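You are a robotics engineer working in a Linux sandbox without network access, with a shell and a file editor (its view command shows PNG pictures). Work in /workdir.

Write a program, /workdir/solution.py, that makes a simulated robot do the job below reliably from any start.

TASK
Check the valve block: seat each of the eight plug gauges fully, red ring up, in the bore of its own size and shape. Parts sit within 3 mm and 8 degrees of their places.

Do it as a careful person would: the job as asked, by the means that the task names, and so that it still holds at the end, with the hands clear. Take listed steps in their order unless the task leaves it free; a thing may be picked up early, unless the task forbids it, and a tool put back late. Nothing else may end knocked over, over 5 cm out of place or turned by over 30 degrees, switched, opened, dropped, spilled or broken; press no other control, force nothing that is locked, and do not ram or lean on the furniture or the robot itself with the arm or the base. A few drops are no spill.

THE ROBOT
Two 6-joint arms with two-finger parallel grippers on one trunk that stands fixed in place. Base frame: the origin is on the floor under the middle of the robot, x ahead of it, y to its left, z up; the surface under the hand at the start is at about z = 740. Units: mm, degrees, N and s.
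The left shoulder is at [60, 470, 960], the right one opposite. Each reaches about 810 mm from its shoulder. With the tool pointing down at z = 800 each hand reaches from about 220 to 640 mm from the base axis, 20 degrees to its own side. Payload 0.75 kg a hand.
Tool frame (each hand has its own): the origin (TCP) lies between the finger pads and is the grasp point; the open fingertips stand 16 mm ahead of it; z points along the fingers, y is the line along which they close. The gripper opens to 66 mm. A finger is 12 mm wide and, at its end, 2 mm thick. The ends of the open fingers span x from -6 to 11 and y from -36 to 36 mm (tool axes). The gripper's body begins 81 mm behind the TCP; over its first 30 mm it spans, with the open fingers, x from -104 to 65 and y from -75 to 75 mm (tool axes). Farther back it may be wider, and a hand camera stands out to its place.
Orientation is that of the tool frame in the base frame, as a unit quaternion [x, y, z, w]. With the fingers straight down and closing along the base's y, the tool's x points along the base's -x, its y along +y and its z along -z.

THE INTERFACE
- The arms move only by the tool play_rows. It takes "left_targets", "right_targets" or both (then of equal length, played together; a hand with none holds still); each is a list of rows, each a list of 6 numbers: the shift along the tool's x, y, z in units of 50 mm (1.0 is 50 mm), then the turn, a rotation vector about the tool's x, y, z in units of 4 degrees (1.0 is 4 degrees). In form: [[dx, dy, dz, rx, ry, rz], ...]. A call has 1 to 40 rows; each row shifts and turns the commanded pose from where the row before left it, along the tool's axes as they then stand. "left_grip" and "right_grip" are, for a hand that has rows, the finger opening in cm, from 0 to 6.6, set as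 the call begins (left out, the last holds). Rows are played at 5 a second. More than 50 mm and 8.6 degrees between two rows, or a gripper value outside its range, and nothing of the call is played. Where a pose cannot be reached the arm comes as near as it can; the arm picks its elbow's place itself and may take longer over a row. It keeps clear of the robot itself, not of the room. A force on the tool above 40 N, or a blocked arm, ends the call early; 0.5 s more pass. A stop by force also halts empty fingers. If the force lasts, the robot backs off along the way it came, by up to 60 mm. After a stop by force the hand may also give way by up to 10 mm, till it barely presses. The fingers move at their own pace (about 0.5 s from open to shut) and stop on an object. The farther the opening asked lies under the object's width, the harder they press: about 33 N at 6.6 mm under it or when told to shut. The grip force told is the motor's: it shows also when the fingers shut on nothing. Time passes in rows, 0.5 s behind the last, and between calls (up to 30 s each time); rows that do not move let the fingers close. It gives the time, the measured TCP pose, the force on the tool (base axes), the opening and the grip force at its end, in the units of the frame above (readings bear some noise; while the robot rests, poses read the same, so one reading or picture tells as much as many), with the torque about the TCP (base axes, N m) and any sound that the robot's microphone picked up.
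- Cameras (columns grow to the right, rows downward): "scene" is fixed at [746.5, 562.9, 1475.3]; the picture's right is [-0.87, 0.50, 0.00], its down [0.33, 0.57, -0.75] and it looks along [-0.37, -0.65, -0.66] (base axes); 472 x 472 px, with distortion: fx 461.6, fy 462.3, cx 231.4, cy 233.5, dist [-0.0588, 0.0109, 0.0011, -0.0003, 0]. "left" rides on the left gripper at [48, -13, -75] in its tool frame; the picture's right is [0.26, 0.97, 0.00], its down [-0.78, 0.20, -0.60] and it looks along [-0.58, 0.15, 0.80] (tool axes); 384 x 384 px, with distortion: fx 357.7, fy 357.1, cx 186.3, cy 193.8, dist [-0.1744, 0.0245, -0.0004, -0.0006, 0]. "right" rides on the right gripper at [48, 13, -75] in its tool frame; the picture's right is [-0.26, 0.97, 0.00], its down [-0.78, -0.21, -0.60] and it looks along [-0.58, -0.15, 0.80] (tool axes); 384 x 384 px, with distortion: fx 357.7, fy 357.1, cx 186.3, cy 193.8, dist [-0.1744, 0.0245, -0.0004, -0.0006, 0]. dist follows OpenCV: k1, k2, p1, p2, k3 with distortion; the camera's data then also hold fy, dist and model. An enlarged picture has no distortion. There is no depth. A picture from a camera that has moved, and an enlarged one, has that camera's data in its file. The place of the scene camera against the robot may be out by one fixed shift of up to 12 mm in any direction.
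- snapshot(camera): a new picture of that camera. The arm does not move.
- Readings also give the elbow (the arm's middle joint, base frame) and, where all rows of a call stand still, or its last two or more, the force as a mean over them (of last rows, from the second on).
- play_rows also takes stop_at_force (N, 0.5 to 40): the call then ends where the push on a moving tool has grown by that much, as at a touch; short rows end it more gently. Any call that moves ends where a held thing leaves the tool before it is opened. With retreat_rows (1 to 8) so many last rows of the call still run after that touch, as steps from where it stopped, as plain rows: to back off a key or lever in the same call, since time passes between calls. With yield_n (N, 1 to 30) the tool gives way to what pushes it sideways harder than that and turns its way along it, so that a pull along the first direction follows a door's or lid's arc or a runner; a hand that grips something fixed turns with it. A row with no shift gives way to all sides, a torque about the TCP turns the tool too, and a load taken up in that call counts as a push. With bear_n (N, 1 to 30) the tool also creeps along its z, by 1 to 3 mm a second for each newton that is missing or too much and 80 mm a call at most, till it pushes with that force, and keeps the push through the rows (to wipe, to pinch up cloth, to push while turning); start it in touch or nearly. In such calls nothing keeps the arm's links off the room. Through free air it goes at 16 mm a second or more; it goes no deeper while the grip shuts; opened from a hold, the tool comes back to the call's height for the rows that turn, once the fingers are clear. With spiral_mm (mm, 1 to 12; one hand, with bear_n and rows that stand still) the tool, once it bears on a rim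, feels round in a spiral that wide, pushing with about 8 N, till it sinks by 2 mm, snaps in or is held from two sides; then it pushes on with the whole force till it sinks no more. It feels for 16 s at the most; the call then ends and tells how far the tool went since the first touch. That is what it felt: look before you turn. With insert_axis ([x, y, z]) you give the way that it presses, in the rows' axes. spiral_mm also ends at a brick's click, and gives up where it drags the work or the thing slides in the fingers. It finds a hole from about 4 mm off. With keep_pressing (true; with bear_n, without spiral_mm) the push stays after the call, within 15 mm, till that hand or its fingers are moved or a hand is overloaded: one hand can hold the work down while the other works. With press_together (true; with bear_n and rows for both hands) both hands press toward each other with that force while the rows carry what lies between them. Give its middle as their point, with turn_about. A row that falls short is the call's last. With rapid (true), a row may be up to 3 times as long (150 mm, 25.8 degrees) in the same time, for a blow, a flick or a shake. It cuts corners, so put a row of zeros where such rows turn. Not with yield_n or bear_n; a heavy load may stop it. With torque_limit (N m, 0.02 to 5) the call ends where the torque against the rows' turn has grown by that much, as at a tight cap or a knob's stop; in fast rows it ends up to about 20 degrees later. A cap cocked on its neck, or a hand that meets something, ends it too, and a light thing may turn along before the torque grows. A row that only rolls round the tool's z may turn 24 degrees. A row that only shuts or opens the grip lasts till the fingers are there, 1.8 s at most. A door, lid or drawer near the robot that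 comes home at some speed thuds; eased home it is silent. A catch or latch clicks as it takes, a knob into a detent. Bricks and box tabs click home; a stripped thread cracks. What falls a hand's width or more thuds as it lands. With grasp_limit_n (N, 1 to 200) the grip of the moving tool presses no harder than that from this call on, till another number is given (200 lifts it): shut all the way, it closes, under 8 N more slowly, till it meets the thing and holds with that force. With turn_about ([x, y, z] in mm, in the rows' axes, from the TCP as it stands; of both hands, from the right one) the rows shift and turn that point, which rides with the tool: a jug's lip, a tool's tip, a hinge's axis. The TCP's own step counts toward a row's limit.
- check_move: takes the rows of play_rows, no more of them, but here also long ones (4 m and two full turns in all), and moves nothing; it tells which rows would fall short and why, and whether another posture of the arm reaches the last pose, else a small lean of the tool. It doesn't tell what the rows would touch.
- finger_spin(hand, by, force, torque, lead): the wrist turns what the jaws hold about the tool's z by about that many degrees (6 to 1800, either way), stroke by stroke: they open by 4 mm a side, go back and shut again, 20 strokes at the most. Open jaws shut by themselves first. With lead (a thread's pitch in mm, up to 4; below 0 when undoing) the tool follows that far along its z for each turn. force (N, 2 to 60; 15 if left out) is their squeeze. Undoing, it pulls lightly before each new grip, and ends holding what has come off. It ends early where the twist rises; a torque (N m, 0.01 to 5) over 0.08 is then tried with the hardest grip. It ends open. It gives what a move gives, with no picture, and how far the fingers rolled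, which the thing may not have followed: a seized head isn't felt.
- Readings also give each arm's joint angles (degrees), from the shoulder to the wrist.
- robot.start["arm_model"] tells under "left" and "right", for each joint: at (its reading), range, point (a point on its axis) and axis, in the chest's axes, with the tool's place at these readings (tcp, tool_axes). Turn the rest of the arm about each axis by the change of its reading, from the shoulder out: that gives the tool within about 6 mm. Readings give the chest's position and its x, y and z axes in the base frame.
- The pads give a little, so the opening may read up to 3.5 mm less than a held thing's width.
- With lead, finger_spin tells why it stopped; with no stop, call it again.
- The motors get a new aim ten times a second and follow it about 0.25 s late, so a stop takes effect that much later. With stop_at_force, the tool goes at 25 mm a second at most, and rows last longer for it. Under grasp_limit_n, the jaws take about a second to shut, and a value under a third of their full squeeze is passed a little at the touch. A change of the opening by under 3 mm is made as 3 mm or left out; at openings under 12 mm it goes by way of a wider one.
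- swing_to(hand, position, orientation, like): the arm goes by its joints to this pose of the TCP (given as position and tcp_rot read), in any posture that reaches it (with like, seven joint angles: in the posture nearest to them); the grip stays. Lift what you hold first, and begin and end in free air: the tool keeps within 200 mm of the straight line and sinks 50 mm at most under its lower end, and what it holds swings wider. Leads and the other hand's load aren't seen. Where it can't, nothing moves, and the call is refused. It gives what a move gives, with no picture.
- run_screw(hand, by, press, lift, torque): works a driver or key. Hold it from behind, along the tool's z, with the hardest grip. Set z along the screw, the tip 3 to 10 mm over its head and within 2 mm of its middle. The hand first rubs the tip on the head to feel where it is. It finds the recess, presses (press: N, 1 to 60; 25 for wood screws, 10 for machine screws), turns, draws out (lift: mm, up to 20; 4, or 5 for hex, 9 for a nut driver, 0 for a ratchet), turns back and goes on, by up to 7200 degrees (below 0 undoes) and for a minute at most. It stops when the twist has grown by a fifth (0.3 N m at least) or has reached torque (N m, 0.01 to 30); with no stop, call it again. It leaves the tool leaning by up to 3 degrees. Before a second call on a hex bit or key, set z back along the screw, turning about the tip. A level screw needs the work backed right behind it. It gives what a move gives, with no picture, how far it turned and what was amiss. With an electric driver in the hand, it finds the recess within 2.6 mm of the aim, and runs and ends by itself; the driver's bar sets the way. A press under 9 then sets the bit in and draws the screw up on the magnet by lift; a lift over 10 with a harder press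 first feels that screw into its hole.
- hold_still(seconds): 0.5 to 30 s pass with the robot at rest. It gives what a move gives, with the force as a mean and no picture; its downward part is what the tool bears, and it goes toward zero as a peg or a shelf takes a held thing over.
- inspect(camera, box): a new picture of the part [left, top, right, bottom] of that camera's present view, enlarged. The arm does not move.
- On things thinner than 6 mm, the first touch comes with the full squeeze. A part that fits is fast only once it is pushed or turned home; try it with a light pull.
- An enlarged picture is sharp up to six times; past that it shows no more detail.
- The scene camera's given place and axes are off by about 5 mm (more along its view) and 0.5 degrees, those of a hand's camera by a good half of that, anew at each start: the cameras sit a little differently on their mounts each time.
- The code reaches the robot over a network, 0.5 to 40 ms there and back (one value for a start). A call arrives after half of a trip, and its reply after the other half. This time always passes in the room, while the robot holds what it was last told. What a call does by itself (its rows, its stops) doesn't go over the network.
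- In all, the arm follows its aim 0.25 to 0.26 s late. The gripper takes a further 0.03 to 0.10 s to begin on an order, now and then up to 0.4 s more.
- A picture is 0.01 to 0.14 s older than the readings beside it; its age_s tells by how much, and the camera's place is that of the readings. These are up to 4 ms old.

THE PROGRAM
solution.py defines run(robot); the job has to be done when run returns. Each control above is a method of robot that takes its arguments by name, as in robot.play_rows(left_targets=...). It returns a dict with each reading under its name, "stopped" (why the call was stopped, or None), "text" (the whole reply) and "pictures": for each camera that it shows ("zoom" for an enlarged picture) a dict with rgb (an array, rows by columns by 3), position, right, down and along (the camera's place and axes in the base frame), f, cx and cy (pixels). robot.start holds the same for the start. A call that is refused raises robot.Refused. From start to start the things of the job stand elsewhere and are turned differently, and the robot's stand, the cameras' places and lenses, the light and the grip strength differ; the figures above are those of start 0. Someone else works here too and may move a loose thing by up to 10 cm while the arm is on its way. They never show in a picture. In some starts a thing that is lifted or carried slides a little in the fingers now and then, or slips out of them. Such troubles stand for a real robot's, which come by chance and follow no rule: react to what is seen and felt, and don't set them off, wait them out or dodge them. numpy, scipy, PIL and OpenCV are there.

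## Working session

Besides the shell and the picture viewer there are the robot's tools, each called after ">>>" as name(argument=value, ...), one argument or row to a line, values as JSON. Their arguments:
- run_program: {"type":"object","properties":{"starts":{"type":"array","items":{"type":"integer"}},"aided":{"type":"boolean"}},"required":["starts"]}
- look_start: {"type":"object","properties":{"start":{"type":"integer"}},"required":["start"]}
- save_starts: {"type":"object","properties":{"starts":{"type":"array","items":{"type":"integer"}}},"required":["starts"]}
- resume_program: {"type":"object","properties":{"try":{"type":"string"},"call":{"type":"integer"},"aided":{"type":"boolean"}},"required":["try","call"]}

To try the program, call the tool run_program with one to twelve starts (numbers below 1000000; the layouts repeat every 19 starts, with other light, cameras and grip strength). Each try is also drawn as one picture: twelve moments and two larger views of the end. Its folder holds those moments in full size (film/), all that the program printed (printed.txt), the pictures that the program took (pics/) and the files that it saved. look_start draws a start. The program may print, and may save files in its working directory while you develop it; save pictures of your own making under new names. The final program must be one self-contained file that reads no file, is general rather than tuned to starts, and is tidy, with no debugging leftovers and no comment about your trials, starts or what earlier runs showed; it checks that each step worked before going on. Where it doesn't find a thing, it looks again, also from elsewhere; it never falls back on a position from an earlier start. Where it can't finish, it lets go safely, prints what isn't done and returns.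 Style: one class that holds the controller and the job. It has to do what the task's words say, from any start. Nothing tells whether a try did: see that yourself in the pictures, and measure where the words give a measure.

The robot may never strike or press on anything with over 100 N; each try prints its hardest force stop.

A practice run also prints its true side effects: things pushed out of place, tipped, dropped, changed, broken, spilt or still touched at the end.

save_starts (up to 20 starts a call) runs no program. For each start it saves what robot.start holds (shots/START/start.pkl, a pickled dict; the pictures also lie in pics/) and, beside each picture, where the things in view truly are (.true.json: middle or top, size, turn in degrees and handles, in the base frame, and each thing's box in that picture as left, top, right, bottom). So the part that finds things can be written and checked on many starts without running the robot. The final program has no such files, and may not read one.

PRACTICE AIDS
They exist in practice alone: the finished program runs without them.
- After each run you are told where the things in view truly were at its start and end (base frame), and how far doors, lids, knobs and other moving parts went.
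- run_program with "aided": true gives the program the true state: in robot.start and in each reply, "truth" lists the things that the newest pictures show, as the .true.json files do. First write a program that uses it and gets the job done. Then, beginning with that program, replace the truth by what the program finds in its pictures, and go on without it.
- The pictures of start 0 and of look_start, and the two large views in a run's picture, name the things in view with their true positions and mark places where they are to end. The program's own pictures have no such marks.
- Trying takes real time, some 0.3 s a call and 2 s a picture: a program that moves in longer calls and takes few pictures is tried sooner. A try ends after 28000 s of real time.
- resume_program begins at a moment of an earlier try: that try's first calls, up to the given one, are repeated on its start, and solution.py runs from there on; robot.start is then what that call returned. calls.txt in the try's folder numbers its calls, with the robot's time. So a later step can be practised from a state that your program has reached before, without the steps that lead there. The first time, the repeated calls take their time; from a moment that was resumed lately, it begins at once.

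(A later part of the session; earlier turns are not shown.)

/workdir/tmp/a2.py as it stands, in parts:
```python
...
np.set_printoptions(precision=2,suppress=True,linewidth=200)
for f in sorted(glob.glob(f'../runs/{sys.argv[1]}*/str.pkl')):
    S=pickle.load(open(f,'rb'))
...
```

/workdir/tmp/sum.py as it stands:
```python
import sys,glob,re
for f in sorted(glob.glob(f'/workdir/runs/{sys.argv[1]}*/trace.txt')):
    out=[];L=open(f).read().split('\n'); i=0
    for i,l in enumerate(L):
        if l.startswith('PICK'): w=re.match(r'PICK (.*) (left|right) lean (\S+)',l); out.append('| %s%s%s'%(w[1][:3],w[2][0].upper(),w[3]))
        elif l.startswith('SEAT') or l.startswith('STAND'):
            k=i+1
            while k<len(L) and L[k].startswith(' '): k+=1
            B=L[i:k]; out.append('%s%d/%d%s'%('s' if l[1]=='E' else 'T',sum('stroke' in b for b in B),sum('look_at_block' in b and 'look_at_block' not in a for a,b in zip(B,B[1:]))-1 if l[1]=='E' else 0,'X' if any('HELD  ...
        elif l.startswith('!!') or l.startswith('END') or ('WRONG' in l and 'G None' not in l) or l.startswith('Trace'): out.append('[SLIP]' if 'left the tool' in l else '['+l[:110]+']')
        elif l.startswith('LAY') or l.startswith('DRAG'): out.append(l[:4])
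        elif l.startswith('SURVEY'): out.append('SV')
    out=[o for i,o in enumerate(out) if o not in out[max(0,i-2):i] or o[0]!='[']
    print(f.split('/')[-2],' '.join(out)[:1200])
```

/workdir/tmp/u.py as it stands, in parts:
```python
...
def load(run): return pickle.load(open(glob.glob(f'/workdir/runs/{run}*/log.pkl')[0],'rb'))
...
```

```bash
cd /workdir && python3 tmp/sum.py 031 && ls runs/031_start16 && grep -n -A28 -m1 '!!' runs/031_start16/trace.txt | cut -c1-200
```

```text
031_start1 SV | triL30 s14/5 | halR15 s9/4 | flaR25 s2/1 | medR5 s2/1 | smaR10 s4/1 | larR20 s3/1 | squR30 s6/3 | hexR25 s2/1 SV [END t=455 c=573 pictures 234 cpu 22]
031_start14 SV | halL25 s8/3 | medR20 s2/1 | squR10 s2/1 | smaL20 s9/4 | hexR10 s2/1 | larL25 s3/1 | triL25 s2/1 | flaR45 T2/0 | flaL20 s4/2 SV [END t=500 c=537 pictures 224 cpu 33]
031_start16 SV | squL25 s2/1 | medL30 s5/1 | triL25 s3/1 | flaL0 s3/2 | hexL25 [SLIP] [!! play the gauge has left the fingers] SV | larL20 s4/1 | smaL20 s2/1 | hexL25 s4/2 | halL45 T2/0 | halL5 s2/1 SV [END t=419 c=497 pictures 218 cpu 37]
031_start5 SV | halR20 s2/1 | flaR20 s3/1 | triR20 s3/2 | medR0 s2/1 | smaR15 s2/1 | hexR0 s2/1 | squL37 T2/0 | squR0 s2/1 | larL58 T2/0 | larR0 s2/1 SV [END t=449 c=454 pictures 209 cpu 41]
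calls.txt
film
film.png
log.pkl
pics
printed.txt
solution.py
str.pkl
trace.txt
216:!! play the left arm was stopped: stopped in row 5 (left hand): the held thing left the tool; the commanded pose is now the measured one
217-!! play the gauge has left the fingers
218-SURVEY t=218 c=244
219-    play 245 20 free  OFF [ 4.3 -0.5 -0.8  2.1 -1.8 -0.2] q [ 25.3 -18.7 118.7  -3.8  80.    9.7] 
220-    #154 find_block block n625 s0.71 c0.30 [ 0.1 -0.2  0.2  0.3 -0.1  0. ]
221-    #155 sits triangle n255 s0.62 c0.85 [ 0.3 -0.3  0.6 -0.  -0.1  0.5]
222-    #156 sits flat n255 s0.67 c0.82 [-0.  -0.   0.1 -0.2  0.  -0.1]
223-    #157 sits square n252 s0.63 c0.82 [ 0.6 -0.2  0.2  0.1 -0.2  0.1]
224-    #158 sits medium round n227 s0.69 c0.85 [ 0.5 -0.4  0.1  0.  -0.2  0. ]
225-    #159 add_gauge None n110 s0.75 c0.75 [ 1.1 -4.4  2.2  0.1 -0.2  0. ]
226-    #160 rate_kinds hexagon n279 s0.81 c0.83 [ 0.   0.6 -0.1  0.3  0.  -0.1]
227-    #161 rate_kinds square n255 s0.42 c0.73 [-0.1  1.1 -1.1 -0.2 -0.1 -3.9]
228-    #162 rate_kinds half round n223 s0.58 c0.77 [-0.5 -0.1 -0.6  0.1 -0.1 -6.1]
229-    #163 add_gauge None n112 s0.71 c0.71 [-1.   0.7  1.1  0.3 -0.   0. ]
230-    #164 rate_kinds triangle n259 s0.39 c0.64 [ 0.  -0.2  0.1 -0.1 -0.1 -2. ]
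231-    #165 rate_kinds small round n237 s0.73 c0.76 [ 0.2 -0.3  0.5  0.3 -0.1 -0. ]
232-    #166 rate_kinds flat n265 s0.45 c0.64 [ 0.5  0.3  0.3  0.3 -0.   0.6]
233-    #167 add_gauge None n112 s0.74 c0.74 [ 0.5 -3.2  2.1  0.2 -0.3  0. ]
234-    #168 rate_kinds triangle n258 s0.38 c0.68 [ 0.5 -0.2  0.7  0.   0.1 -4.6]
235-    #169 rate_kinds flat n257 s0.48 c0.67 [-0.5 -0.6  0.9 -0.1 -0.2  3.7]
236-    #170 rate_kinds half round n245 s0.80 c0.82 [-0.3  0.4  0.9 -0.1 -0.1  1.6]
237-    #171 add_gauge None n110 s0.73 c0.73 [-0.7  0.  -1.3 -0.3 -0.3 -0. ]
238-    #172 rate_kinds large round n241 s0.77 c0.81 [ 0.4 -1.1  1.7  0.6  0.1  0. ]
239-    #173 rate_kinds half round n225 s0.50 c0.73 [-1.3 -0.4 -0.8 -0.1  0.3  5.9]
240-    #174 rate_kinds hexagon n279 s0.37 c0.67 [-0.3  0.1 -0.5 -0.4  0.3 -2. ]
241-  block [447.9  81.5 766. ] -0.4 spots 14 clutter []
242-  G hexagon [646.1 177.  781. ] tilt 0 margin 0.52 truth ok [1.2 0.4 0. ] yaw -0 tilt 0
243-  G small round [534.4 340.9 781. ] tilt 0 margin 0.76 truth ok [1.6 1.3 0. ] yaw -0 tilt 0
244-  G half round [625.8  23.3 781. ] tilt 0 margin 0.79 truth ok [-0.  -1.2  0. ] yaw -0 tilt 0
```

View /workdir/runs/031_start16/film.png

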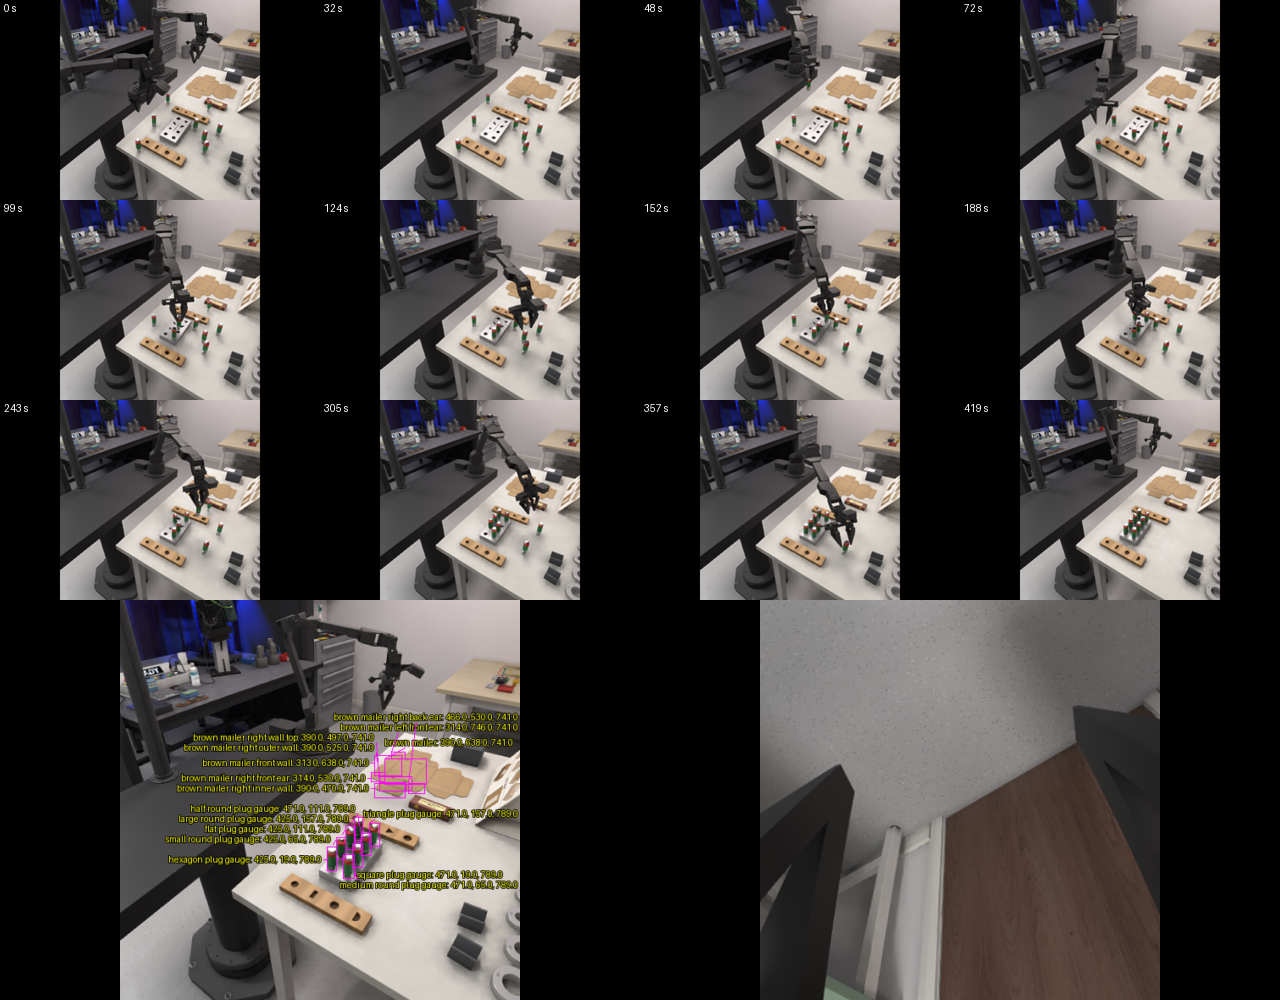

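```bash
cd /workdir && grep -n -A62 -m1 'SEAT triangle' runs/031_start1/trace.txt | cut -c1-170; echo; grep -A42 -m1 'SEAT small' runs/031_start14/trace.txt | cut -c1-170
```

```text
76:SEAT triangle t=50 c=51
77-    #60 measure_grip triangle n199 s0.87 c0.89 [-0.1 -0.1  0.  -0.  -0.   0. ]
78-    #61 look_at_block block n761 s0.74 c0.00 [-0.3  0.8 -3.1  0.4  0.3  0.2]
79-    #62 measure_grip triangle n190 s0.92 c0.89 [-0.   0.   0.   0.1 -0.   0. ]
80-    play 58 3 free tip [ 0.4  0.2 25.5  0.1  0.1  0.3]  
81-    play 62 1 stroke tip [-0.4 -1.4  4.6  0.   0.2 -0.3]  
82-    #63 measure_grip triangle n200 s0.89 c0.89 [-0.1 -0.1  0.  -0.  -0.  -0. ]
83-    #64 look_at_block block n341 s0.88 c0.00 [-1.3 -1.   0.6  0.1 -0.  -0. ]
84-    play 71 1 stroke tip [ 0.7 -0.3  3.5 -0.2 -0.1 -0.1]  
85-    play 75 1 stroke tip [ 0.1 -0.8  2.2 -0.   0.1 -0.1]  
86-    play 79 1 stroke tip [-1.  -0.1  1.2  0.   0.2 -0.1]  
87-    play 83 1 stroke tip [ 0.2 -0.3  3.4 -0.   0.   0.1]  
88-    play 85 1 push tip [ 2.   0.7 -1.6  0.1 -0.4  0.2]  
89-    #65 measure_grip triangle n196 s0.88 c0.86 [-1.5 -0.8 -0.  -0.8  1.6 -0.3]
90-    play 87 2 push tip [ 1.4  0.9  8.4 -0.7  0.8 -0.1]  
91-    #66 measure_grip triangle n199 s0.89 c0.89 [-0.1  0.   0.   0.   0.  -0. ]
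92-    #67 look_at_block block n320 s0.83 c0.00 [-0.2 -0.3 -0.1  0.1 -0.1 -0. ]
93-    play 96 1 stroke tip [ 0.9  0.5  2.7  0.  -0.4  0. ]  
94-    play 100 1 stroke tip [-0.5 -0.1  2.4  0.   0.3 -0.1]  
95-    play 102 1 push tip [ 0.8  1.  -0.9  0.1 -0.1  0.1]  
96-    #68 measure_grip triangle n219 s0.89 c0.87 [-0.8 -1.  -0.2 -1.   0.8 -4. ]
97-    play 104 2 push tip [-0.3  0.7  5.2 -1.1  0.9 -3.8]  
98-    #69 measure_grip triangle n223 s0.90 c0.90 [-0.1  0.   0.   0.   0.1 -0. ]
99-    #70 look_at_block block n318 s0.89 c0.00 [-0.2  0.1 -0.1  0.1  0.  -0. ]
100-    play 113 1 stroke tip [0.3 1.  0.8 0.  0.1 0.3]  
101-    play 117 1 stroke tip [ 1.1 -0.3  3.1 -0.2 -0.   0.1]  
102-    play 119 1 push tip [ 2.2  0.4 -1.1 -0.1 -0.3  0.2]  
103-    #71 measure_grip triangle n218 s0.88 c0.84 [-0.6 -0.2 -0.  -0.2  0.6 -0.1]
104-    play 121 2 push tip [ 3.5 -0.4  8.8 -0.3 -0.  -0.1]  
105-    #72 measure_grip triangle n223 s0.86 c0.84 [-0.1 -0.   0.   0.   0.  -0.1]
106-    #73 look_at_block block n283 s0.88 c0.00 [-0.1 -0.4 -0.  -0.1 -0.   0. ]
107-    play 129 1 stroke tip [ 0.8  0.9  3.4  0.2 -0.1  0. ]  
108-    play 133 1 stroke tip [-0.7  2.2  1.8  0.  -0.1  0.1]  
109-    play 137 1 stroke tip [ 1.2  0.7  2.9 -0.2 -0.2 -0.1]  
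110-    play 141 1 stroke tip [-0.4  0.3  2.2 -0.1  0.   0.1]  
111-    play 143 1 push tip [ 0.   0.6 -1.7 -0.  -0.1  0.2]  
112-    #74 measure_grip triangle n217 s0.87 c0.85 [-0.2 -0.1 -0.  -0.1  0.2 -0.1]
113-    play 145 2 push tip [-0.2 -0.1  6.2 -0.5  0.4 -0.1]  
114-    #75 measure_grip triangle n223 s0.89 c0.86 [ 0.1  0.2 -0.   0.1 -0.1 -0.1]
115-    #76 look_at_block block n284 s0.87 c0.00 [ 0.3  0.1 -0.2 -0.1  0.2  0.1]
116-    play 154 1 stroke tip [-1.2 -0.5  2.5  0.1  0.2 -0.2]  
117-    play 156 1 push tip [-0.5  0.6 -3.6  0.2 -0.1 -0. ]  
118-    #77 measure_grip triangle n219 s0.84 c0.88 [ 0.1 -0.   0.   0.  -0.1  0. ]
119-    play 158 6 push tip [ -0.4   0.6 -17.4   0.2  -0.2  -0.1]  
120-    #78 measure_grip triangle n219 s0.78 c0.88 [-0.1  0.   0.   0.   0.   0. ]
121-    #79 sits triangle n241 s0.74 c0.85 [-0.4  0.6  0.4  0.  -0.1 -0.2]
122-  -> released
123-PICK half round right lean 15 az -3 [ 327.2 -140.7  740. ] t=126 c=162
124-    #80 look_at_gauge None n110 s0.83 c0.83 [-0.2  0.6  0.6 -0.2 -0.1 -0. ]
125-    #81 rate_kinds half round n237 s0.89 c0.88 [ 0.1 -0.1 -0.1 -0.  -0.1 -3.1]
126-    #82 rate_kinds flat n253 s0.54 c0.75 [-0.3  0.   0.3  0.1  0.  -0. ]
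127-    #83 rate_kinds small round n221 s0.44 c0.72 [ 0.  -0.   0.  -0.1 -0.  -0. ]
128-    #84 look_at_gauge None n98 s0.74 c0.74 [-0.1 -0.   0.9 -0.  -0.  -0. ]
129-    #85 look_at_gauge half round n178 s0.84 c0.81 [ 0.1  0.1 -0.4  0.3 -0.1  0.1]
130-    #86 look_at_gauge None n108 s0.77 c0.77 [ 0.1 -0.1 -0.3 -0.  -0.1  0. ]
131-    #87 look_at_gauge half round n225 s0.87 c0.83 [-0.2 -0.1 -0.1 -0.   0.2  0.1]
132-    play 172 5 push   gap 22.2
133-    #88 measure_grip half round n203 s0.91 c0.88 [ 0.2 -0.1  0.2 -0.4  0.4 -0.7]
134-SEAT half round t=146 c=174
135-    #89 measure_grip half round n209 s0.86 c0.83 [ 0.   0.1  0.   0.  -0.   0.2]
136-    #90 look_at_block block n515 s0.67 c0.00 [-0.5 -1.3 -1.2 -0.3  0.1 -0.1]
137-    #91 measure_grip half round n201 s0.89 c0.83 [-0.   0.  -0.1  0.  -0.  -0.1]
138-    play 183 3 free tip [ 0.1 -0.7 24.7 -0.1  0.1  0.1]  

SEAT small round t=204 c=214
    #141 measure_grip small round n197 s0.83 c0.89 [-0.1  0.   0.1 -0.   0.  -0. ]
    #142 look_at_block block n458 s0.66 c0.00 [ 0.   1.2 -2.   0.2  0.2  0.2]
    #143 measure_grip small round n196 s0.80 c0.86 [ 0.   0.1  0.   0.  -0.1 -0. ]
    play 222 3 free tip [ 2.3  0.4 27.5  0.1 -0.2  0.1]  
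    play 226 1 stroke tip [ 0.  -1.   7.4 -0.  -0.2 -0.3]  
    #144 measure_grip small round n196 s0.88 c0.88 [ 0.   0.1  0.1  0.1 -0.1 -0. ]
    #145 look_at_block block n235 s0.82 c0.00 [-0.2 -0.1 -0.2 -0.   0.2 -0.1]
    play 235 1 stroke tip [-0.1 -0.4  2.3 -0.1 -0.  -0.1]  
    play 237 1 push tip [ 1.3 -1.  -1.6 -0.3 -0.2  0. ]  
    #146 measure_grip small round n196 s0.86 c0.84 [-0.8  0.8 -0.1  0.9  0.8 -0. ]
    play 239 2 push tip [0.7 0.  8.1 0.4 0.5 0.1]  
    #147 measure_grip small round n195 s0.84 c0.85 [-0.   0.1  0.1  0.1 -0.  -0. ]
    #148 look_at_block block n223 s0.78 c0.00 [-0.2  0.3 -0.8 -0.1  0.2 -0.1]
    play 248 1 stroke tip [ 0.3  1.   2.3  0.1 -0.   0.2]  
    play 252 1 stroke tip [-0.3 -0.6  2.6 -0.2  0.   0. ]  
    play 254 1 push tip [ 1.1 -1.1 -0.7 -0.5 -0.   0.1]  
    #149 measure_grip small round n196 s0.84 c0.84 [-0.4  0.5 -0.1  0.5  0.5 -0. ]
    play 256 2 push tip [ 0.6 -1.2  7.1  0.2  0.7 -0.1]  
    #150 measure_grip small round n196 s0.86 c0.86 [-0.1  0.1  0.1  0.1 -0.   0. ]
    #151 look_at_block block n223 s0.80 c0.00 [ 0.2 -0.2  0.1 -0.   0.  -0.1]
    play 265 1 stroke tip [ 0.2  0.1  2.1  0.2  0.2 -0.2]  
    play 269 1 stroke tip [ 1.9  0.4  2.6 -0.  -0.2  0.1]  
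    play 273 1 stroke tip [ 1.9 -0.8  3.3 -0.2 -0.3  0.1]  
    play 277 1 stroke tip [ 1.8 -0.   2.7 -0.1  0.2  0. ]  
    play 279 1 push tip [ 2.4 -1.4 -0.8 -0.4 -0.   0.1]  
    #152 measure_grip small round n198 s0.85 c0.85 [-1.2  1.1 -0.1  1.1  1.3 -0. ]
    play 281 2 push tip [ 1.4 -0.4  7.2  0.8  1.3  0.1]  
    #153 measure_grip small round n197 s0.85 c0.84 [-0.   0.1  0.1  0.  -0.1 -0. ]
    #154 look_at_block block n215 s0.79 c0.00 [ 0.2 -0.   0.2 -0.1 -0.   0.1]
    play 290 1 stroke tip [-0.4  1.1  2.5  0.3 -0.1 -0.1]  
    play 292 1 push tip [-0.   0.4 -5.3 -0.1 -0.2  0.2]  
    #155 measure_grip small round n198 s0.79 c0.84 [ 0.  -0.1 -0.1 -0.1 -0.  -0. ]
    play 294 5 push tip [ -0.6   0.4 -17.5  -0.3  -0.    0.1]  
    #156 measure_grip small round n198 s0.73 c0.86 [ 0.1 -0.1  0.1 -0.2 -0.1 -0. ]
    #157 sits small round n212 s0.76 c0.89 [ 0.1  0.4  0.3 -0.1 -0.1  0. ]
  -> released
PICK hexagon right lean 10 az -143 [ 273.6 -214.   740. ] t=258 c=298
    #158 look_at_gauge None n110 s0.75 c0.75 [ 0.2  0.6  1.3 -0.3  0.2  0. ]
    #159 rate_kinds hexagon n257 s0.75 c0.84 [ 0.2  0.   0.1 -0.  -0.1 -0.2]
    #160 rate_kinds half round n200 s0.52 c0.76 [-0.1 -0.  -0.2 -0.  -0.   0. ]
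    #161 rate_kinds square n240 s0.46 c0.71 [ 0.1  0.1  0.1 -0.  -0.1  6.7]
    #162 look_at_gauge None n109 s0.72 c0.72 [ 0.6  0.2  1.  -0.1 -0.1 -0. ]
```

```bash
cd /workdir && cat tmp/a2.py; cat > tmp/a3.py <<'E'
import sys,glob,pickle,numpy as np
np.set_printoptions(precision=2,suppress=True,linewidth=200)
S=pickle.load(open(glob.glob(f'/workdir/runs/{sys.argv[1]}*/str.pkl')[0],'rb'))
a,b=int(sys.argv[2]),int(sys.argv[3]); prev=None
for n,name,trust,path,q,aim,err,t,F in S:
    if a<=n<=b:
        if trust==.85: print(n,'stroke miss',q-path[-1],'lead',aim-q,'tip',None if t is None else t[:3])
        else: print(n,'   %s dq'%trust,q-prev[0] if prev else '', 'daim',aim-prev[1] if prev else '','tip',None if t is None else t[:3])
    prev=(q,aim)
E
python3 tmp/a3.py 031_start1/ 58 160 2>/dev/null || python3 - <<'E'
import subprocess
E
sed -i "s#{sys.argv\[1\]}\*/#{sys.argv[1]}/#" tmp/a3.py; python3 tmp/a3.py 031_start1 58 160;  python3 tmp/a3.py 031_start14 222 296
```

```text
import pickle,glob,sys,numpy as np
np.set_printoptions(precision=2,suppress=True,linewidth=200)
for f in sorted(glob.glob(f'../runs/{sys.argv[1]}*/str.pkl')):
    S=pickle.load(open(f,'rb'))
    for name in('left','right'):
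        E=np.array([s[4]-s[3][-1] for p,s in zip(S,S[1:]) if s[2]==.85 and p[2]==.85 and s[0]==p[0]+1 and s[1]==name])
        if len(E)>3: print(f.split('/')[-2],name,len(E),'mean',E.mean(0),'rms',np.sqrt((E**2).mean(0)))
58    None dq [-10.62  12.06 -33.91 -26.2   18.67  45.2 ] daim [-10.98  12.15 -33.84 -26.34  18.62  46.28] tip [ 0.43  0.23 25.53]
62 stroke miss [-0.1   0.04  0.34 -0.02 -0.24  0.26] lead [ 0.25  0.88  0.34 -0.11 -0.07  0.19] tip [-0.45 -1.42  4.59]
71 stroke miss [ 0.03  0.1  -0.4  -0.26  0.35  0.17] lead [ 0.22  0.87  0.53 -0.05 -0.22  0.22] tip [ 0.72 -0.27  3.51]
75 stroke miss [-0.07  0.09 -0.17  0.04  0.22 -0.03] lead [ 0.25  0.87  0.47 -0.12 -0.18  0.27] tip [ 0.1  -0.77  2.22]
79 stroke miss [0.02 0.03 0.14 0.04 0.01 0.17] lead [ 0.23  0.89  0.4  -0.12 -0.13  0.22] tip [-1.01 -0.06  1.22]
83 stroke miss [-0.06 -0.03 -0.14  0.12  0.21 -0.23] lead [ 0.24  0.9   0.47 -0.14 -0.18  0.32] tip [ 0.15 -0.33  3.43]
85    0 dq [ 0.04  0.51  0.17 -0.19 -1.13  0.1 ] daim [ 0.    0.66  0.38 -0.06 -1.04  0.09] tip [ 2.02  0.72 -1.58]
87    0 dq [ 0.11 -0.69 -0.53 -0.2   0.96  0.1 ] daim [ 0.   -2.62 -1.52  0.19  1.3  -0.61] tip [1.45 0.86 8.37]
96 stroke miss [ 0.08 -0.11  0.33 -0.35 -0.6   0.25] lead [ 0.21  0.92  0.35 -0.02  0.02  0.2 ] tip [0.86 0.54 2.72]
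100 stroke miss [-0.05  0.13 -0.35  0.24  0.5  -0.05] lead [ 0.24  0.86  0.52 -0.17 -0.26  0.27] tip [-0.54 -0.13  2.44]
102    0 dq [ 0.04  0.31  0.23 -0.09 -0.98 -0.1 ] daim [ 0.    0.61  0.3  -0.06 -0.91  0.08] tip [ 0.83  0.96 -0.9 ]
104    0 dq [ 0.1  -0.28 -0.8  -0.    1.29 -0.1 ] daim [ 0.   -2.7  -1.36  0.32  1.31 -0.73] tip [-0.26  0.73  5.21]
113 stroke miss [ 0.06  0.12  0.1   0.24 -0.17 -0.34] lead [ 0.22  0.86  0.4   0.05 -0.09 -0.18] tip [0.3  0.95 0.77]
117 stroke miss [ 0.03 -0.02 -0.12 -0.16  0.22 -0.04] lead [ 0.22  0.89  0.46  0.15 -0.19 -0.25] tip [ 1.1  -0.27  3.13]
119    0 dq [ 0.01  0.41  0.18  0.   -0.91 -0.1 ] daim [ 0.    0.69  0.3   0.02 -0.99 -0.03] tip [ 2.25  0.4  -1.11]
121    0 dq [-0.03 -0.77 -0.37 -0.41  0.81  0.4 ] daim [ 0.   -2.73 -1.33 -0.2   1.39  0.18] tip [ 3.48 -0.35  8.77]
129 stroke miss [-0.12 -0.11  0.12  0.34 -0.23 -0.34] lead [ 0.26  0.91  0.4   0.03 -0.07 -0.17] tip [0.83 0.92 3.42]
133 stroke miss [ 0.13 -0.04  0.28 -0.07 -0.35  0.06] lead [ 0.2   0.89  0.36  0.13 -0.04 -0.27] tip [-0.66  2.24  1.77]
137 stroke miss [ 0.03  0.12 -0.31 -0.47  0.14  0.36] lead [ 0.22  0.85  0.51  0.23 -0.17 -0.35] tip [1.16 0.7  2.93]
141 stroke miss [-0.05 -0.09  0.21  0.04 -0.04 -0.14] lead [ 0.24  0.91  0.38  0.1  -0.12 -0.22] tip [-0.39  0.34  2.23]
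143    0 dq [-0.01  0.37  0.11  0.1  -0.58 -0.2 ] daim [ 0.    0.62  0.25  0.02 -0.87 -0.03] tip [ 0.01  0.64 -1.67]
145    0 dq [ 0.06 -0.44 -0.89 -0.51  1.69  0.5 ] daim [-0.02 -2.78 -1.27 -0.17  1.6   0.23] tip [-0.2  -0.09  6.25]
154 stroke miss [-0.07  0.05 -0.16  0.12  0.25  0.07] lead [ 0.25  0.87  0.47  0.08 -0.19 -0.28] tip [-1.17 -0.49  2.48]
156    0 dq [ 0.05  0.55  0.28  0.11 -1.12 -0.2 ] daim [-0.    0.65  0.25  0.03 -0.9  -0.04] tip [-0.54  0.62 -3.58]
158    0 dq [ 0.02  1.25  0.4  -0.1  -1.68  0.2 ] daim [ 0.06  1.33  0.26 -0.26 -1.57  0.44] tip [ -0.38   0.56 -17.41]
222    None dq [-106.28    1.45  -10.03    5.31   -5.44   22.8 ] daim [-106.32    1.53  -10.45    5.09   -4.89   22.9 ] tip [ 2.27  0.42 27.45]
226 stroke miss [-0.1  -0.01 -0.01  0.07 -0.13  0.15] lead [ 0.25  0.84  0.43  0.09 -0.1  -0.3 ] tip [ 0.   -1.01  7.35]
235 stroke miss [ 0.02 -0.04  0.14 -0.15 -0.22  0.18] lead [ 0.22  0.85  0.4   0.15 -0.07 -0.3 ] tip [-0.05 -0.36  2.31]
237    0 dq [ 0.03  0.39  0.13  0.11 -0.81 -0.2 ] daim [ 0.    0.63  0.32  0.04 -0.94 -0.06] tip [ 1.31 -1.   -1.59]
239    0 dq [ 0.04 -0.96 -0.16 -0.09  0.95  0.1 ] daim [ 0.   -2.65 -1.42 -0.24  1.47  0.43] tip [0.68 0.03 8.11]
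248 stroke miss [ 0.03 -0.05  0.13  0.19 -0.05 -0.24] lead [ 0.22  0.85  0.4   0.06 -0.12 -0.2 ] tip [0.35 0.95 2.33]
252 stroke miss [ 0.01 -0.06  0.11 -0.21 -0.16  0.06] lead [ 0.23  0.85  0.4   0.16 -0.09 -0.27] tip [-0.32 -0.61  2.61]
254    0 dq [ 0.13  0.36  0.08 -0.19 -0.7   0.1 ] daim [ 0.    0.66  0.32  0.04 -0.98 -0.06] tip [ 1.1  -1.05 -0.75]
256    0 dq [-0.01 -0.4  -0.96 -0.23  1.62  0.4 ] daim [ 0.   -2.66 -1.42 -0.53  1.53  0.52] tip [ 0.59 -1.2   7.06]
265 stroke miss [-0.03  0.13 -0.26 -0.13  0.45  0.25] lead [ 0.24  0.8   0.5   0.14 -0.24 -0.32] tip [0.17 0.07 2.12]
269 stroke miss [ 0.03 -0.07  0.16  0.19 -0.24 -0.15] lead [ 0.22  0.85  0.39  0.06 -0.07 -0.22] tip [1.89 0.43 2.56]
273 stroke miss [-0.02 -0.12  0.17  0.07 -0.41 -0.15] lead [ 0.23  0.87  0.39  0.09 -0.03 -0.22] tip [ 1.9  -0.8   3.27]
277 stroke miss [ 0.17  0.15 -0.34 -0.43  0.26  0.35] lead [ 0.19  0.8   0.51  0.22 -0.2  -0.35] tip [ 1.82 -0.03  2.67]
279    0 dq [-0.07  0.29  0.28  0.11 -0.94 -0.2 ] daim [-0.    0.67  0.32  0.04 -0.99 -0.05] tip [ 2.42 -1.36 -0.82]
281    0 dq [-0.   -0.56 -0.66 -0.    1.35  0.  ] daim [-0.03 -2.7  -1.33 -0.28  1.41  0.34] tip [ 1.41 -0.38  7.25]
290 stroke miss [-0.18  0.04 -0.11  0.49  0.21 -0.3 ] lead [ 0.28  0.82  0.46 -0.01 -0.18 -0.18] tip [-0.44  1.07  2.49]
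292    0 dq [ 0.08  0.62  0.57 -0.18 -1.52 -0.2 ] daim [-0.    0.68  0.29  0.06 -0.97 -0.08] tip [-0.02  0.4  -5.34]
294    0 dq [ 0.05  1.08  0.49 -0.21 -1.53  0.2 ] daim [ 0.11  1.32  0.44 -0.37 -1.79  0.55] tip [ -0.6    0.41 -17.52]
```

```bash
cd /workdir && cat > tmp/a4.py <<'E'
import sys,glob,pickle,numpy as np
np.set_printoptions(precision=2,suppress=True,linewidth=200)
ALL=[]
for f in sorted(glob.glob(f'/workdir/runs/{sys.argv[1]}*/str.pkl')):
    S=pickle.load(open(f,'rb')); trim={'left':np.zeros(6),'right':np.zeros(6)}; seq=[];last=None
    for n,name,trust,path,q,aim,err,t,F in S:
        if trust==.85:
            m=q-path[-1]; u=m-trim[name]; tr=trim[name].copy(); trim[name]=trim[name]-np.clip(.75*m,-.6,.6)
            if last is None or name!=last[0] or np.abs(q-last[1]).max()>4: seq=[]; ALL.append((f.split('/')[-2],name,seq))
            seq.append((u,tr,t,q,np.sign(aim-q))); last=(name,q)
for r,name,seq in ALL:
    U=np.array([s[0] for s in seq])
    print(r[4:],name[0],len(U),'first',U[0],'mean',U.mean(0),'sd',U.std(0,ddof=1) if len(U)>2 else '', 'q',np.round(seq[0][3]))
E
python3 tmp/a4.py 031
```

```text
start1 l 1 first [-0.04 -0.05  0.26  0.34 -0.23 -0.37] mean [-0.04 -0.05  0.26  0.34 -0.23 -0.37] sd  q [-41.  39.  86.  28.  30. -40.]
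start1 l 5 first [-0.13  0.01  0.54  0.24 -0.41 -0.01] mean [-0.13  0.11  0.15  0.13  0.02  0.05] sd [0.04 0.06 0.23 0.11 0.26 0.1 ] q [-52.  53.  54.   1.  46.   6.]
start1 l 2 first [-0.08  0.02  0.36 -0.15 -0.36  0.23] mean [-0.11  0.1   0.14  0.01 -0.03  0.17] sd  q [-52.  52.  57.   1.  42.   5.]
start1 l 7 first [-0.08  0.27  0.11  0.36  0.   -0.21] mean [-0.09  0.17  0.13  0.21 -0.03 -0.23] sd [0.06 0.07 0.15 0.21 0.18 0.16] q [-53.  51.  58.   6.  40.  -3.]
start1 r 9 first [ 0.03  0.23 -0.09 -0.28  0.18  0.34] mean [-0.04  0.12  0.12 -0.24 -0.03  0.12] sd [0.09 0.06 0.13 0.09 0.13 0.16] q [ 39.  42.  69.  13.  59. -48.]
start1 r 1 first [-0.04  0.04 -0.04 -0.    0.16  0.17] mean [-0.04  0.04 -0.04 -0.    0.16  0.17] sd  q [25. 50. 63.  2. 42.  1.]
start1 r 2 first [-0.11  0.06  0.28 -0.01 -0.32  0.01] mean [-0.12  0.05  0.27  0.11 -0.27 -0.07] sd  q [ 52.  31.  92. -24.  40.  62.]
start1 r 1 first [-0.04  0.02  0.11 -0.15 -0.25  0.11] mean [-0.04  0.02  0.11 -0.15 -0.25  0.11] sd  q [ 42.  16. 122.   0.  36.   4.]
start1 r 2 first [-0.08  0.14  0.13 -0.16 -0.    0.15] mean [-0.08  0.06  0.24 -0.11 -0.17  0.08] sd  q [39. 39. 73.  1. 63. -8.]
start1 r 4 first [ 0.03  0.28  0.06 -0.13  0.27  0.39] mean [-0.06  0.22  0.01 -0.02  0.16  0.04] sd [0.07 0.06 0.1  0.19 0.11 0.24] q [43. 30. 90.  0. 50.  1.]
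start1 r 1 first [-0.13  0.13  0.04 -0.03 -0.02  0.09] mean [-0.13  0.13  0.04 -0.03 -0.02  0.09] sd  q [ 57.  25. 110.   4.  25.  -4.]
start1 r 3 first [-0.11  0.04  0.39 -0.09 -0.13 -0.02] mean [-0.09  0.11  0.26 -0.02 -0.02  0.13] sd [0.02 0.11 0.11 0.06 0.12 0.14] q [ 48.  36.  81.   6.  43. -13.]
start1 r 1 first [-0.08  0.27 -0.23 -0.1   0.29 -0.06] mean [-0.08  0.27 -0.23 -0.1   0.29 -0.06] sd  q [66. 57. 50.  4. 42. -3.]
start1 r 6 first [-0.15  0.05  0.25 -0.22 -0.24 -0.02] mean [-0.05  0.12  0.08 -0.41 -0.08  0.05] sd [0.08 0.13 0.23 0.21 0.28 0.17] q [ 24.  35.  86.  33.  59. -96.]
start1 r 1 first [-0.07  0.06 -0.08 -0.15  0.02 -0.01] mean [-0.07  0.06 -0.08 -0.15  0.02 -0.01] sd  q [34. 49. 64. -3. 41. 10.]
start1 r 2 first [-0.12  0.23 -0.01 -0.14  0.19  0.08] mean [-0.06  0.18 -0.03 -0.44  0.13  0.46] sd  q [ 33.  20. 111.  26.  28. -43.]
start14 l 2 first [0.02 0.15 0.07 0.1  0.33 0.07] mean [ 0.02  0.09 -0.02  0.13  0.25  0.1 ] sd  q [-42.  57.  50.   5.  48.   3.]
start14 l 8 first [ 0.02  0.15  0.03  0.37  0.23 -0.35] mean [ 0.05  0.14  0.02  0.04  0.12 -0.14] sd [0.07 0.06 0.12 0.28 0.22 0.31] q [-55.  39.  78.  12.  38. -10.]
start14 r 2 first [ 0.    0.04  0.16  0.16 -0.02 -0.11] mean [-0.07  0.07  0.18  0.27 -0.09 -0.24] sd  q [50. 38. 77. -3. 47.  1.]
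start14 r 2 first [-0.06 -0.12  0.43  0.06 -0.2  -0.13] mean [-0.04 -0.08  0.37 -0.05 -0.12 -0.01] sd  q [ 46.  38.  76.   2.  59. -25.]
start14 l 9 first [-0.07  0.18 -0.13  0.34  0.27 -0.23] mean [ 0.    0.13  0.01  0.22  0.1  -0.2 ] sd [0.07 0.07 0.15 0.19 0.2  0.15] q [-61.  43.  68.   8.  48.  -3.]
start14 r 2 first [ 0.01  0.11  0.11 -0.07  0.12  0.29] mean [-0.01  0.09  0.16 -0.04  0.11  0.15] sd  q [51. 32. 86. -2. 54.  7.]
start14 l 1 first [ 0.08  0.09 -0.02  0.05  0.18  0.21] mean [ 0.08  0.09 -0.02  0.05  0.18  0.21] sd  q [-50.  54.  55.   5.  45.   3.]
start14 l 3 first [-0.08  0.17  0.02 -0.16  0.25 -0.06] mean [-0.03  0.11  0.13  0.07  0.04 -0.27] sd [0.05 0.05 0.11 0.24 0.22 0.2 ] q [-54.  28.  98.   3.  29.   6.]
start14 l 2 first [-0.02  0.03  0.32  0.25 -0.34  0.07] mean [-0.04  0.03  0.24  0.33 -0.27 -0.03] sd  q [-42.  44.  68. -22.  65.  93.]
start14 r 1 first [ 0.01 -0.1   0.3  -0.35 -0.13  0.22] mean [ 0.01 -0.1   0.3  -0.35 -0.13  0.22] sd  q [37. 55. 60. -8. 21.  9.]
start14 r 2 first [-0.02  0.27  0.24  0.44  0.16 -0.45] mean [ 0.02  0.22  0.33 -0.51  0.28  0.29] sd  q [73. 48. 75.  6. 15. -8.]
start14 l 1 first [ 0.16 -0.05  0.03 -0.09 -0.13  0.01] mean [ 0.16 -0.05  0.03 -0.09 -0.13  0.01] sd  q [ -72.   23.  113.   28.   53. -123.]
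start14 l 4 first [ 0.03 -0.02  0.28  0.09 -0.25 -0.21] mean [0.03 0.11 0.06 0.1  0.06 0.07] sd [0.05 0.09 0.21 0.14 0.26 0.27] q [-58.  36.  82.   6.  42.   0.]
start16 l 1 first [-0.15 -0.11  0.23  0.28 -0.04 -0.23] mean [-0.15 -0.11  0.23  0.28 -0.04 -0.23] sd  q [-40.   3. 149.   5.   5.   0.]
start16 l 2 first [-0.15  0.23  0.09  0.32  0.09  0.07] mean [-0.1   0.19  0.16  0.22  0.04  0.11] sd  q [-44.  45.  66. -14.  49.  35.]
start16 l 1 first [-0.11  0.12 -0.14  0.04  0.12  0.06] mean [-0.11  0.12 -0.14  0.04  0.12  0.06] sd  q [-62.  56.  51.  -3.  44.  10.]
start16 l 5 first [-0.05  0.21  0.05 -0.12 -0.02  0.38] mean [-0.02  0.15  0.07 -0.24  0.18  0.46] sd [0.02 0.06 0.1  0.25 0.18 0.14] q [-43.  35.  86.  -4.  31.  10.]
start16 l 3 first [-0.06  0.15  0.15  0.12  0.13 -0.27] mean [-0.11  0.11  0.13  0.1   0.12 -0.2 ] sd [0.08 0.04 0.05 0.29 0.02 0.25] q [-38.  28.  98.   6.  32.  -7.]
start16 l 3 first [-0.12  0.06  0.14  0.08 -0.04  0.31] mean [-0.13  0.    0.22  0.11 -0.18  0.23] sd [0.06 0.09 0.17 0.1  0.21 0.14] q [ -43.   39.   73.   -2.   69. -106.]
start16 l 1 first [-0.1  -0.27  0.66  0.03 -0.51  0.24] mean [-0.1  -0.27  0.66  0.03 -0.51  0.24] sd  q [-25.  57.  50.  -4.  50.  12.]
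start16 l 1 first [-0.01 -0.02  0.15  0.08  0.03  0.44] mean [-0.01 -0.02  0.15  0.08  0.03  0.44] sd  q [-34.  42.  77.  -2.  43.   7.]
start16 l 4 first [-0.24  0.13  0.12  0.44  0.1  -0.49] mean [-0.16  0.14  0.13  0.29  0.13 -0.28] sd [0.07 0.05 0.13 0.11 0.11 0.15] q [-40.  24. 102.  -0.  36.   5.]
start16 l 2 first [-0.11  0.08  0.03  0.07  0.15  0.04] mean [-0.11  0.1   0.    0.04  0.17  0.09] sd  q [-46.  34.  84.  -8.  44.  25.]
start16 l 1 first [-0.06 -0.12  0.21 -0.34 -0.07  0.18] mean [-0.06 -0.12  0.21 -0.34 -0.07  0.18] sd  q [-26.  56.  50.   2.  50.  -3.]
start16 l 4 first [-0.12  0.14  0.19  0.14  0.07  0.07] mean [-0.16  0.16  0.15  0.28  0.11 -0.05] sd [0.03 0.05 0.15 0.18 0.16 0.17] q [-48.  38.  79. -13.  41.  31.]
start16 l 1 first [ 0.01  0.19  0.2   0.58  0.07 -0.46] mean [ 0.01  0.19  0.2   0.58  0.07 -0.46] sd  q [-53.  24. 123.   4. -10.   2.]
start16 l 1 first [-0.03  0.12  0.13  0.47  0.23 -0.3 ] mean [-0.03  0.12  0.13  0.47  0.23 -0.3 ] sd  q [-54.  24. 123.  -0. -11.   5.]
start16 l 1 first [ 0.06  0.02  0.24 -0.14 -0.14  0.63] mean [ 0.06  0.02  0.24 -0.14 -0.14  0.63] sd  q [-54.  34.  89.  -2.  53.   8.]
start16 l 2 first [-0.15  0.13  0.16  0.18 -0.1   0.1 ] mean [-0.18  0.11  0.14  0.21 -0.06 -0.07] sd  q [-40.  46.  59.  -2.  74.  12.]
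start5 r 2 first [-0.06  0.13 -0.    0.23  0.09 -0.23] mean [-0.06  0.08  0.14  0.23 -0.06 -0.14] sd  q [ 44.  47.  60. -13.  80. 117.]
start5 r 3 first [ 0.03  0.14  0.13 -0.09  0.06  0.35] mean [-0.07  0.14  0.13  0.07 -0.01 -0.15] sd [0.1  0.07 0.08 0.2  0.08 0.45] q [ 41.  24. 101.   2.  34.   2.]
start5 r 3 first [ 0.07  0.06  0.24 -0.25 -0.16  0.04] mean [-0.01  0.06  0.27 -0.09 -0.16 -0.17] sd [0.07 0.02 0.09 0.18 0.11 0.26] q [ 38.  37.  80.  17.  47. -40.]
start5 r 2 first [-0.06  0.22 -0.02  0.01  0.16 -0.11] mean [-0.05  0.16  0.03 -0.01  0.1  -0.02] sd  q [ 34.  37.  77.   3.  65. -27.]
start5 r 2 first [-0.02 -0.01  0.26 -0.08 -0.08 -0.28] mean [-0.05  0.    0.25  0.04 -0.05 -0.19] sd  q [ 36.  22. 104.   6.  38.  -6.]
start5 r 2 first [-0.05  0.11  0.09  0.04  0.04  0.01] mean [-0.07  0.15  0.01  0.09  0.1  -0.08] sd  q [ 32.  25.  97.   3.  57. -89.]
start5 l 2 first [-0.06  0.11  0.26 -0.42 -0.02  0.31] mean [-0.04  0.11  0.32 -0.64 -0.18  0.51] sd  q [-63.  32. 102. -10.  10.   9.]
start5 r 2 first [-0.11  0.07  0.26  0.15 -0.28 -0.18] mean [-0.12  0.07  0.21  0.21 -0.14 -0.18] sd  q [29. 31. 87.  4. 60. 73.]
start5 l 1 first [-0.06  0.01  0.07 -0.53 -0.05  0.62] mean [-0.06  0.01  0.07 -0.53 -0.05  0.62] sd  q [-36.  66.  45. -19.  11.  18.]
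start5 l 2 first [ 0.2   0.11 -0.14  0.55  0.67 -0.51] mean [ 0.15  0.15 -0.05  0.18  0.45 -0.1 ] sd  q [-63.  33. 114.  -0. -25.  -1.]
start5 r 2 first [-0.17  0.18  0.17  0.12 -0.09 -0.36] mean [-0.11  0.15  0.21  0.07 -0.1  -0.21] sd  q [ 45.  41.  70.   3.  68. -91.]
```

```bash
cd /workdir && cat >> tmp/a4.py <<'E'
print('----')
for r,name,seq in ALL:
    if len(seq)>=7:
        print(r,name)
        for u,tr,t,q,sg in seq: print('  u',u,'trim',tr,'q',q)
E
python3 tmp/a4.py 031 | sed -n '/----/,$p'; ls tmp/*.py; ls runs | tail -12
```

```text
----
031_start1 left
  u [-0.08  0.27  0.11  0.36  0.   -0.21] trim [ 0.13 -0.15 -0.01 -0.12 -0.17 -0.13] q [-52.81  51.17  58.29   6.    39.67  -2.9 ]
  u [-0.06  0.22 -0.03  0.13  0.27 -0.16] trim [ 0.09 -0.24 -0.09 -0.3  -0.04  0.12] q [-52.84  51.03  58.07   5.59  40.07  -2.6 ]
  u [-0.19  0.11  0.12  0.51 -0.02 -0.5 ] trim [ 0.07 -0.22  0.   -0.17 -0.21  0.15] q [-52.86  50.44  59.56   6.01  38.16  -3.  ]
  u [-0.03  0.1   0.36  0.36 -0.31 -0.35] trim [ 0.16 -0.14 -0.09 -0.43 -0.04  0.41] q [-52.61  50.51  59.72   5.6   38.04  -2.6 ]
  u [-0.04  0.23 -0.01 -0.09 -0.08 -0.01] trim [ 0.07 -0.11 -0.29 -0.38  0.22  0.37] q [-52.71  50.67  59.13   5.2   38.53  -2.3 ]
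  u [-0.09  0.11  0.27  0.06 -0.16 -0.24] trim [ 0.04 -0.2  -0.06 -0.03  0.11  0.1 ] q [-52.79  50.46  59.65   5.7   38.34  -2.8 ]
  u [-0.15  0.18  0.06  0.17  0.1  -0.14] trim [ 0.08 -0.13 -0.22 -0.05  0.15  0.21] q [-52.85  50.2   60.16   5.89  38.07  -3.  ]
031_start1 right
  u [ 0.03  0.23 -0.09 -0.28  0.18  0.34] trim [0. 0. 0. 0. 0. 0.] q [ 39.03  42.    69.08  13.31  59.38 -48.4 ]
  u [-0.09  0.09  0.21 -0.37 -0.19  0.24] trim [-0.02 -0.17  0.07  0.21 -0.14 -0.25] q [ 38.88  42.15  69.64  13.39  58.21 -49.  ]
  u [-0.08  0.01  0.29 -0.19 -0.16 -0.17] trim [ 0.06 -0.11 -0.14  0.33  0.11 -0.24] q [ 38.97  42.12  69.5   13.69  58.49 -49.4 ]
  u [-0.18  0.13  0.1  -0.07 -0.01  0.06] trim [ 0.08 -0.03 -0.25  0.23  0.14  0.07] q [ 38.96  42.09  69.38  13.69  58.48 -51.3 ]
  u [-0.11  0.11  0.32 -0.13 -0.17 -0.07] trim [ 0.16 -0.11 -0.14  0.11  0.05 -0.03] q [ 39.04  41.6   70.59  14.28  57.29 -52.2 ]
  u [-0.05  0.14  0.06 -0.24  0.04  0.16] trim [ 0.12 -0.11 -0.27  0.13  0.14  0.05] q [ 39.06  41.62  70.2   14.19  57.59 -51.9 ]
  u [ 0.12  0.13  0.04 -0.3   0.12  0.19] trim [ 0.07 -0.13 -0.12  0.21  0.01 -0.11] q [ 39.82  42.84  67.42  11.5   60.8  -50.3 ]
  u [ 0.01  0.1   0.1  -0.28 -0.06  0.05] trim [-0.07 -0.13 -0.06  0.28 -0.09 -0.17] q [ 39.56  42.83  67.55  11.59  60.53 -50.5 ]
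  u [-0.02  0.17  0.07 -0.28 -0.02  0.25] trim [-0.03 -0.11 -0.09  0.28  0.03 -0.08] q [ 39.57  42.91  67.48  11.59  60.68 -50.2 ]
031_start14 left
  u [ 0.02  0.15  0.03  0.37  0.23 -0.35] trim [-0.02 -0.04  0.07 -0.15 -0.18 -0.1 ] q [-55.07  38.6   78.17  11.71  37.98  -9.8 ]
  u [ 0.01  0.11  0.   -0.08  0.17 -0.19] trim [-0.02 -0.13 -0.   -0.31 -0.22  0.24] q [-55.11  38.84  78.18  11.3   37.38  -9.6 ]
  u [-0.01  0.09  0.03 -0.08  0.06 -0.26] trim [-0.02 -0.12 -0.   -0.02 -0.18  0.2 ] q [-55.12  38.83  78.21  11.59  37.3   -9.7 ]
  u [ 0.    0.12  0.07  0.35  0.03 -0.4 ] trim [ 0.   -0.1  -0.03  0.06 -0.09  0.24] q [-55.09  38.87  78.22  12.11  37.36  -9.8 ]
  u [ 0.18  0.11  0.08 -0.25 -0.09  0.39] trim [-0.   -0.12 -0.06 -0.25 -0.05  0.36] q [-54.92  38.85  78.2   11.2   37.29  -8.9 ]
  u [ 0.11  0.11  0.24 -0.27 -0.22  0.2 ] trim [-0.14 -0.11 -0.07  0.12  0.05 -0.2 ] q [-55.1   38.23  79.95  11.8   34.96 -10.1 ]
  u [ 0.09  0.27 -0.11 -0.09  0.28  0.  ] trim [-0.12 -0.11 -0.2   0.24  0.18 -0.2 ] q [-55.11  38.4   79.47  12.1   35.58 -10.3 ]
  u [ 0.01  0.18 -0.14  0.4   0.48 -0.52] trim [-0.1  -0.23  0.04  0.13 -0.17 -0.05] q [-55.31  37.35  81.81  13.2   32.69 -11.5 ]
031_start14 left
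  u [-0.07  0.18 -0.13  0.34  0.27 -0.23] trim [-0.03 -0.19  0.12 -0.27 -0.4   0.38] q [-60.79  43.26  68.05   8.2   47.78  -3.2 ]
  u [-0.02  0.15  0.01  0.17  0.08 -0.09] trim [ 0.04 -0.19  0.13 -0.32 -0.3   0.27] q [-60.64  43.68  68.33   7.79  47.16  -3.  ]
  u [ 0.01  0.11  0.1   0.4   0.09 -0.38] trim [ 0.03 -0.16  0.02 -0.21 -0.14  0.14] q [-60.57  42.94  70.11   8.01  45.1   -3.4 ]
  u [ 0.01  0.06  0.18  0.14 -0.07 -0.26] trim [ 0.   -0.12 -0.07 -0.35 -0.1   0.32] q [-60.6   42.93  70.09   7.6   44.98  -3.1 ]
  u [-0.02  0.21 -0.11  0.06  0.42 -0.02] trim [-0.01 -0.08 -0.15 -0.19  0.02  0.28] q [-60.5   42.89  70.34   7.5   44.46  -2.7 ]
  u [ 0.01  0.11  0.12  0.28  0.08 -0.23] trim [ 0.02 -0.18  0.04 -0.1  -0.31  0.08] q [-60.44  42.68  70.76   7.81  43.78  -3.1 ]
  u [-0.01  0.    0.25  0.31 -0.27 -0.34] trim [-0.   -0.13 -0.08 -0.23 -0.13  0.19] q [-60.49  42.63  70.78   7.7   43.6   -3.1 ]
  u [ 0.16  0.18 -0.13 -0.14  0.09  0.05] trim [ 0.01 -0.04 -0.21 -0.29  0.17  0.3 ] q [-60.3   42.9   70.26   7.2   44.27  -2.6 ]
  u [-0.06  0.19 -0.16  0.46  0.23 -0.34] trim [-0.12 -0.14  0.05  0.03 -0.02  0.04] q [-60.64  41.57  73.26   8.29  40.98  -3.5 ]
tmp/a2.py
tmp/a3.py
tmp/a4.py
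tmp/an1.py
tmp/ba_block.py
tmp/base.py
tmp/c1.py
tmp/c2.py
tmp/d2.py
tmp/d3.py
tmp/dev.py
tmp/ed.py
tmp/exp1.py
tmp/exp2.py
tmp/exp3.py
tmp/exp4.py
tmp/exp5.py
tmp/exp6.py
tmp/f1.py
tmp/f2.py
tmp/f3.py
tmp/f4.py
tmp/g1.py
tmp/kin.py
tmp/l1.py
tmp/mont.py
tmp/p1.py
tmp/plot.py
tmp/rect.py
tmp/s1.py
tmp/show.py
tmp/sum.py
tmp/tail.py
tmp/u.py
tmp/v0.py
026_start13
026_start14
026_start16
026_start17
027_start16
028_start16
029_start16
030_start16
031_start1
031_start14
031_start16
031_start5
```

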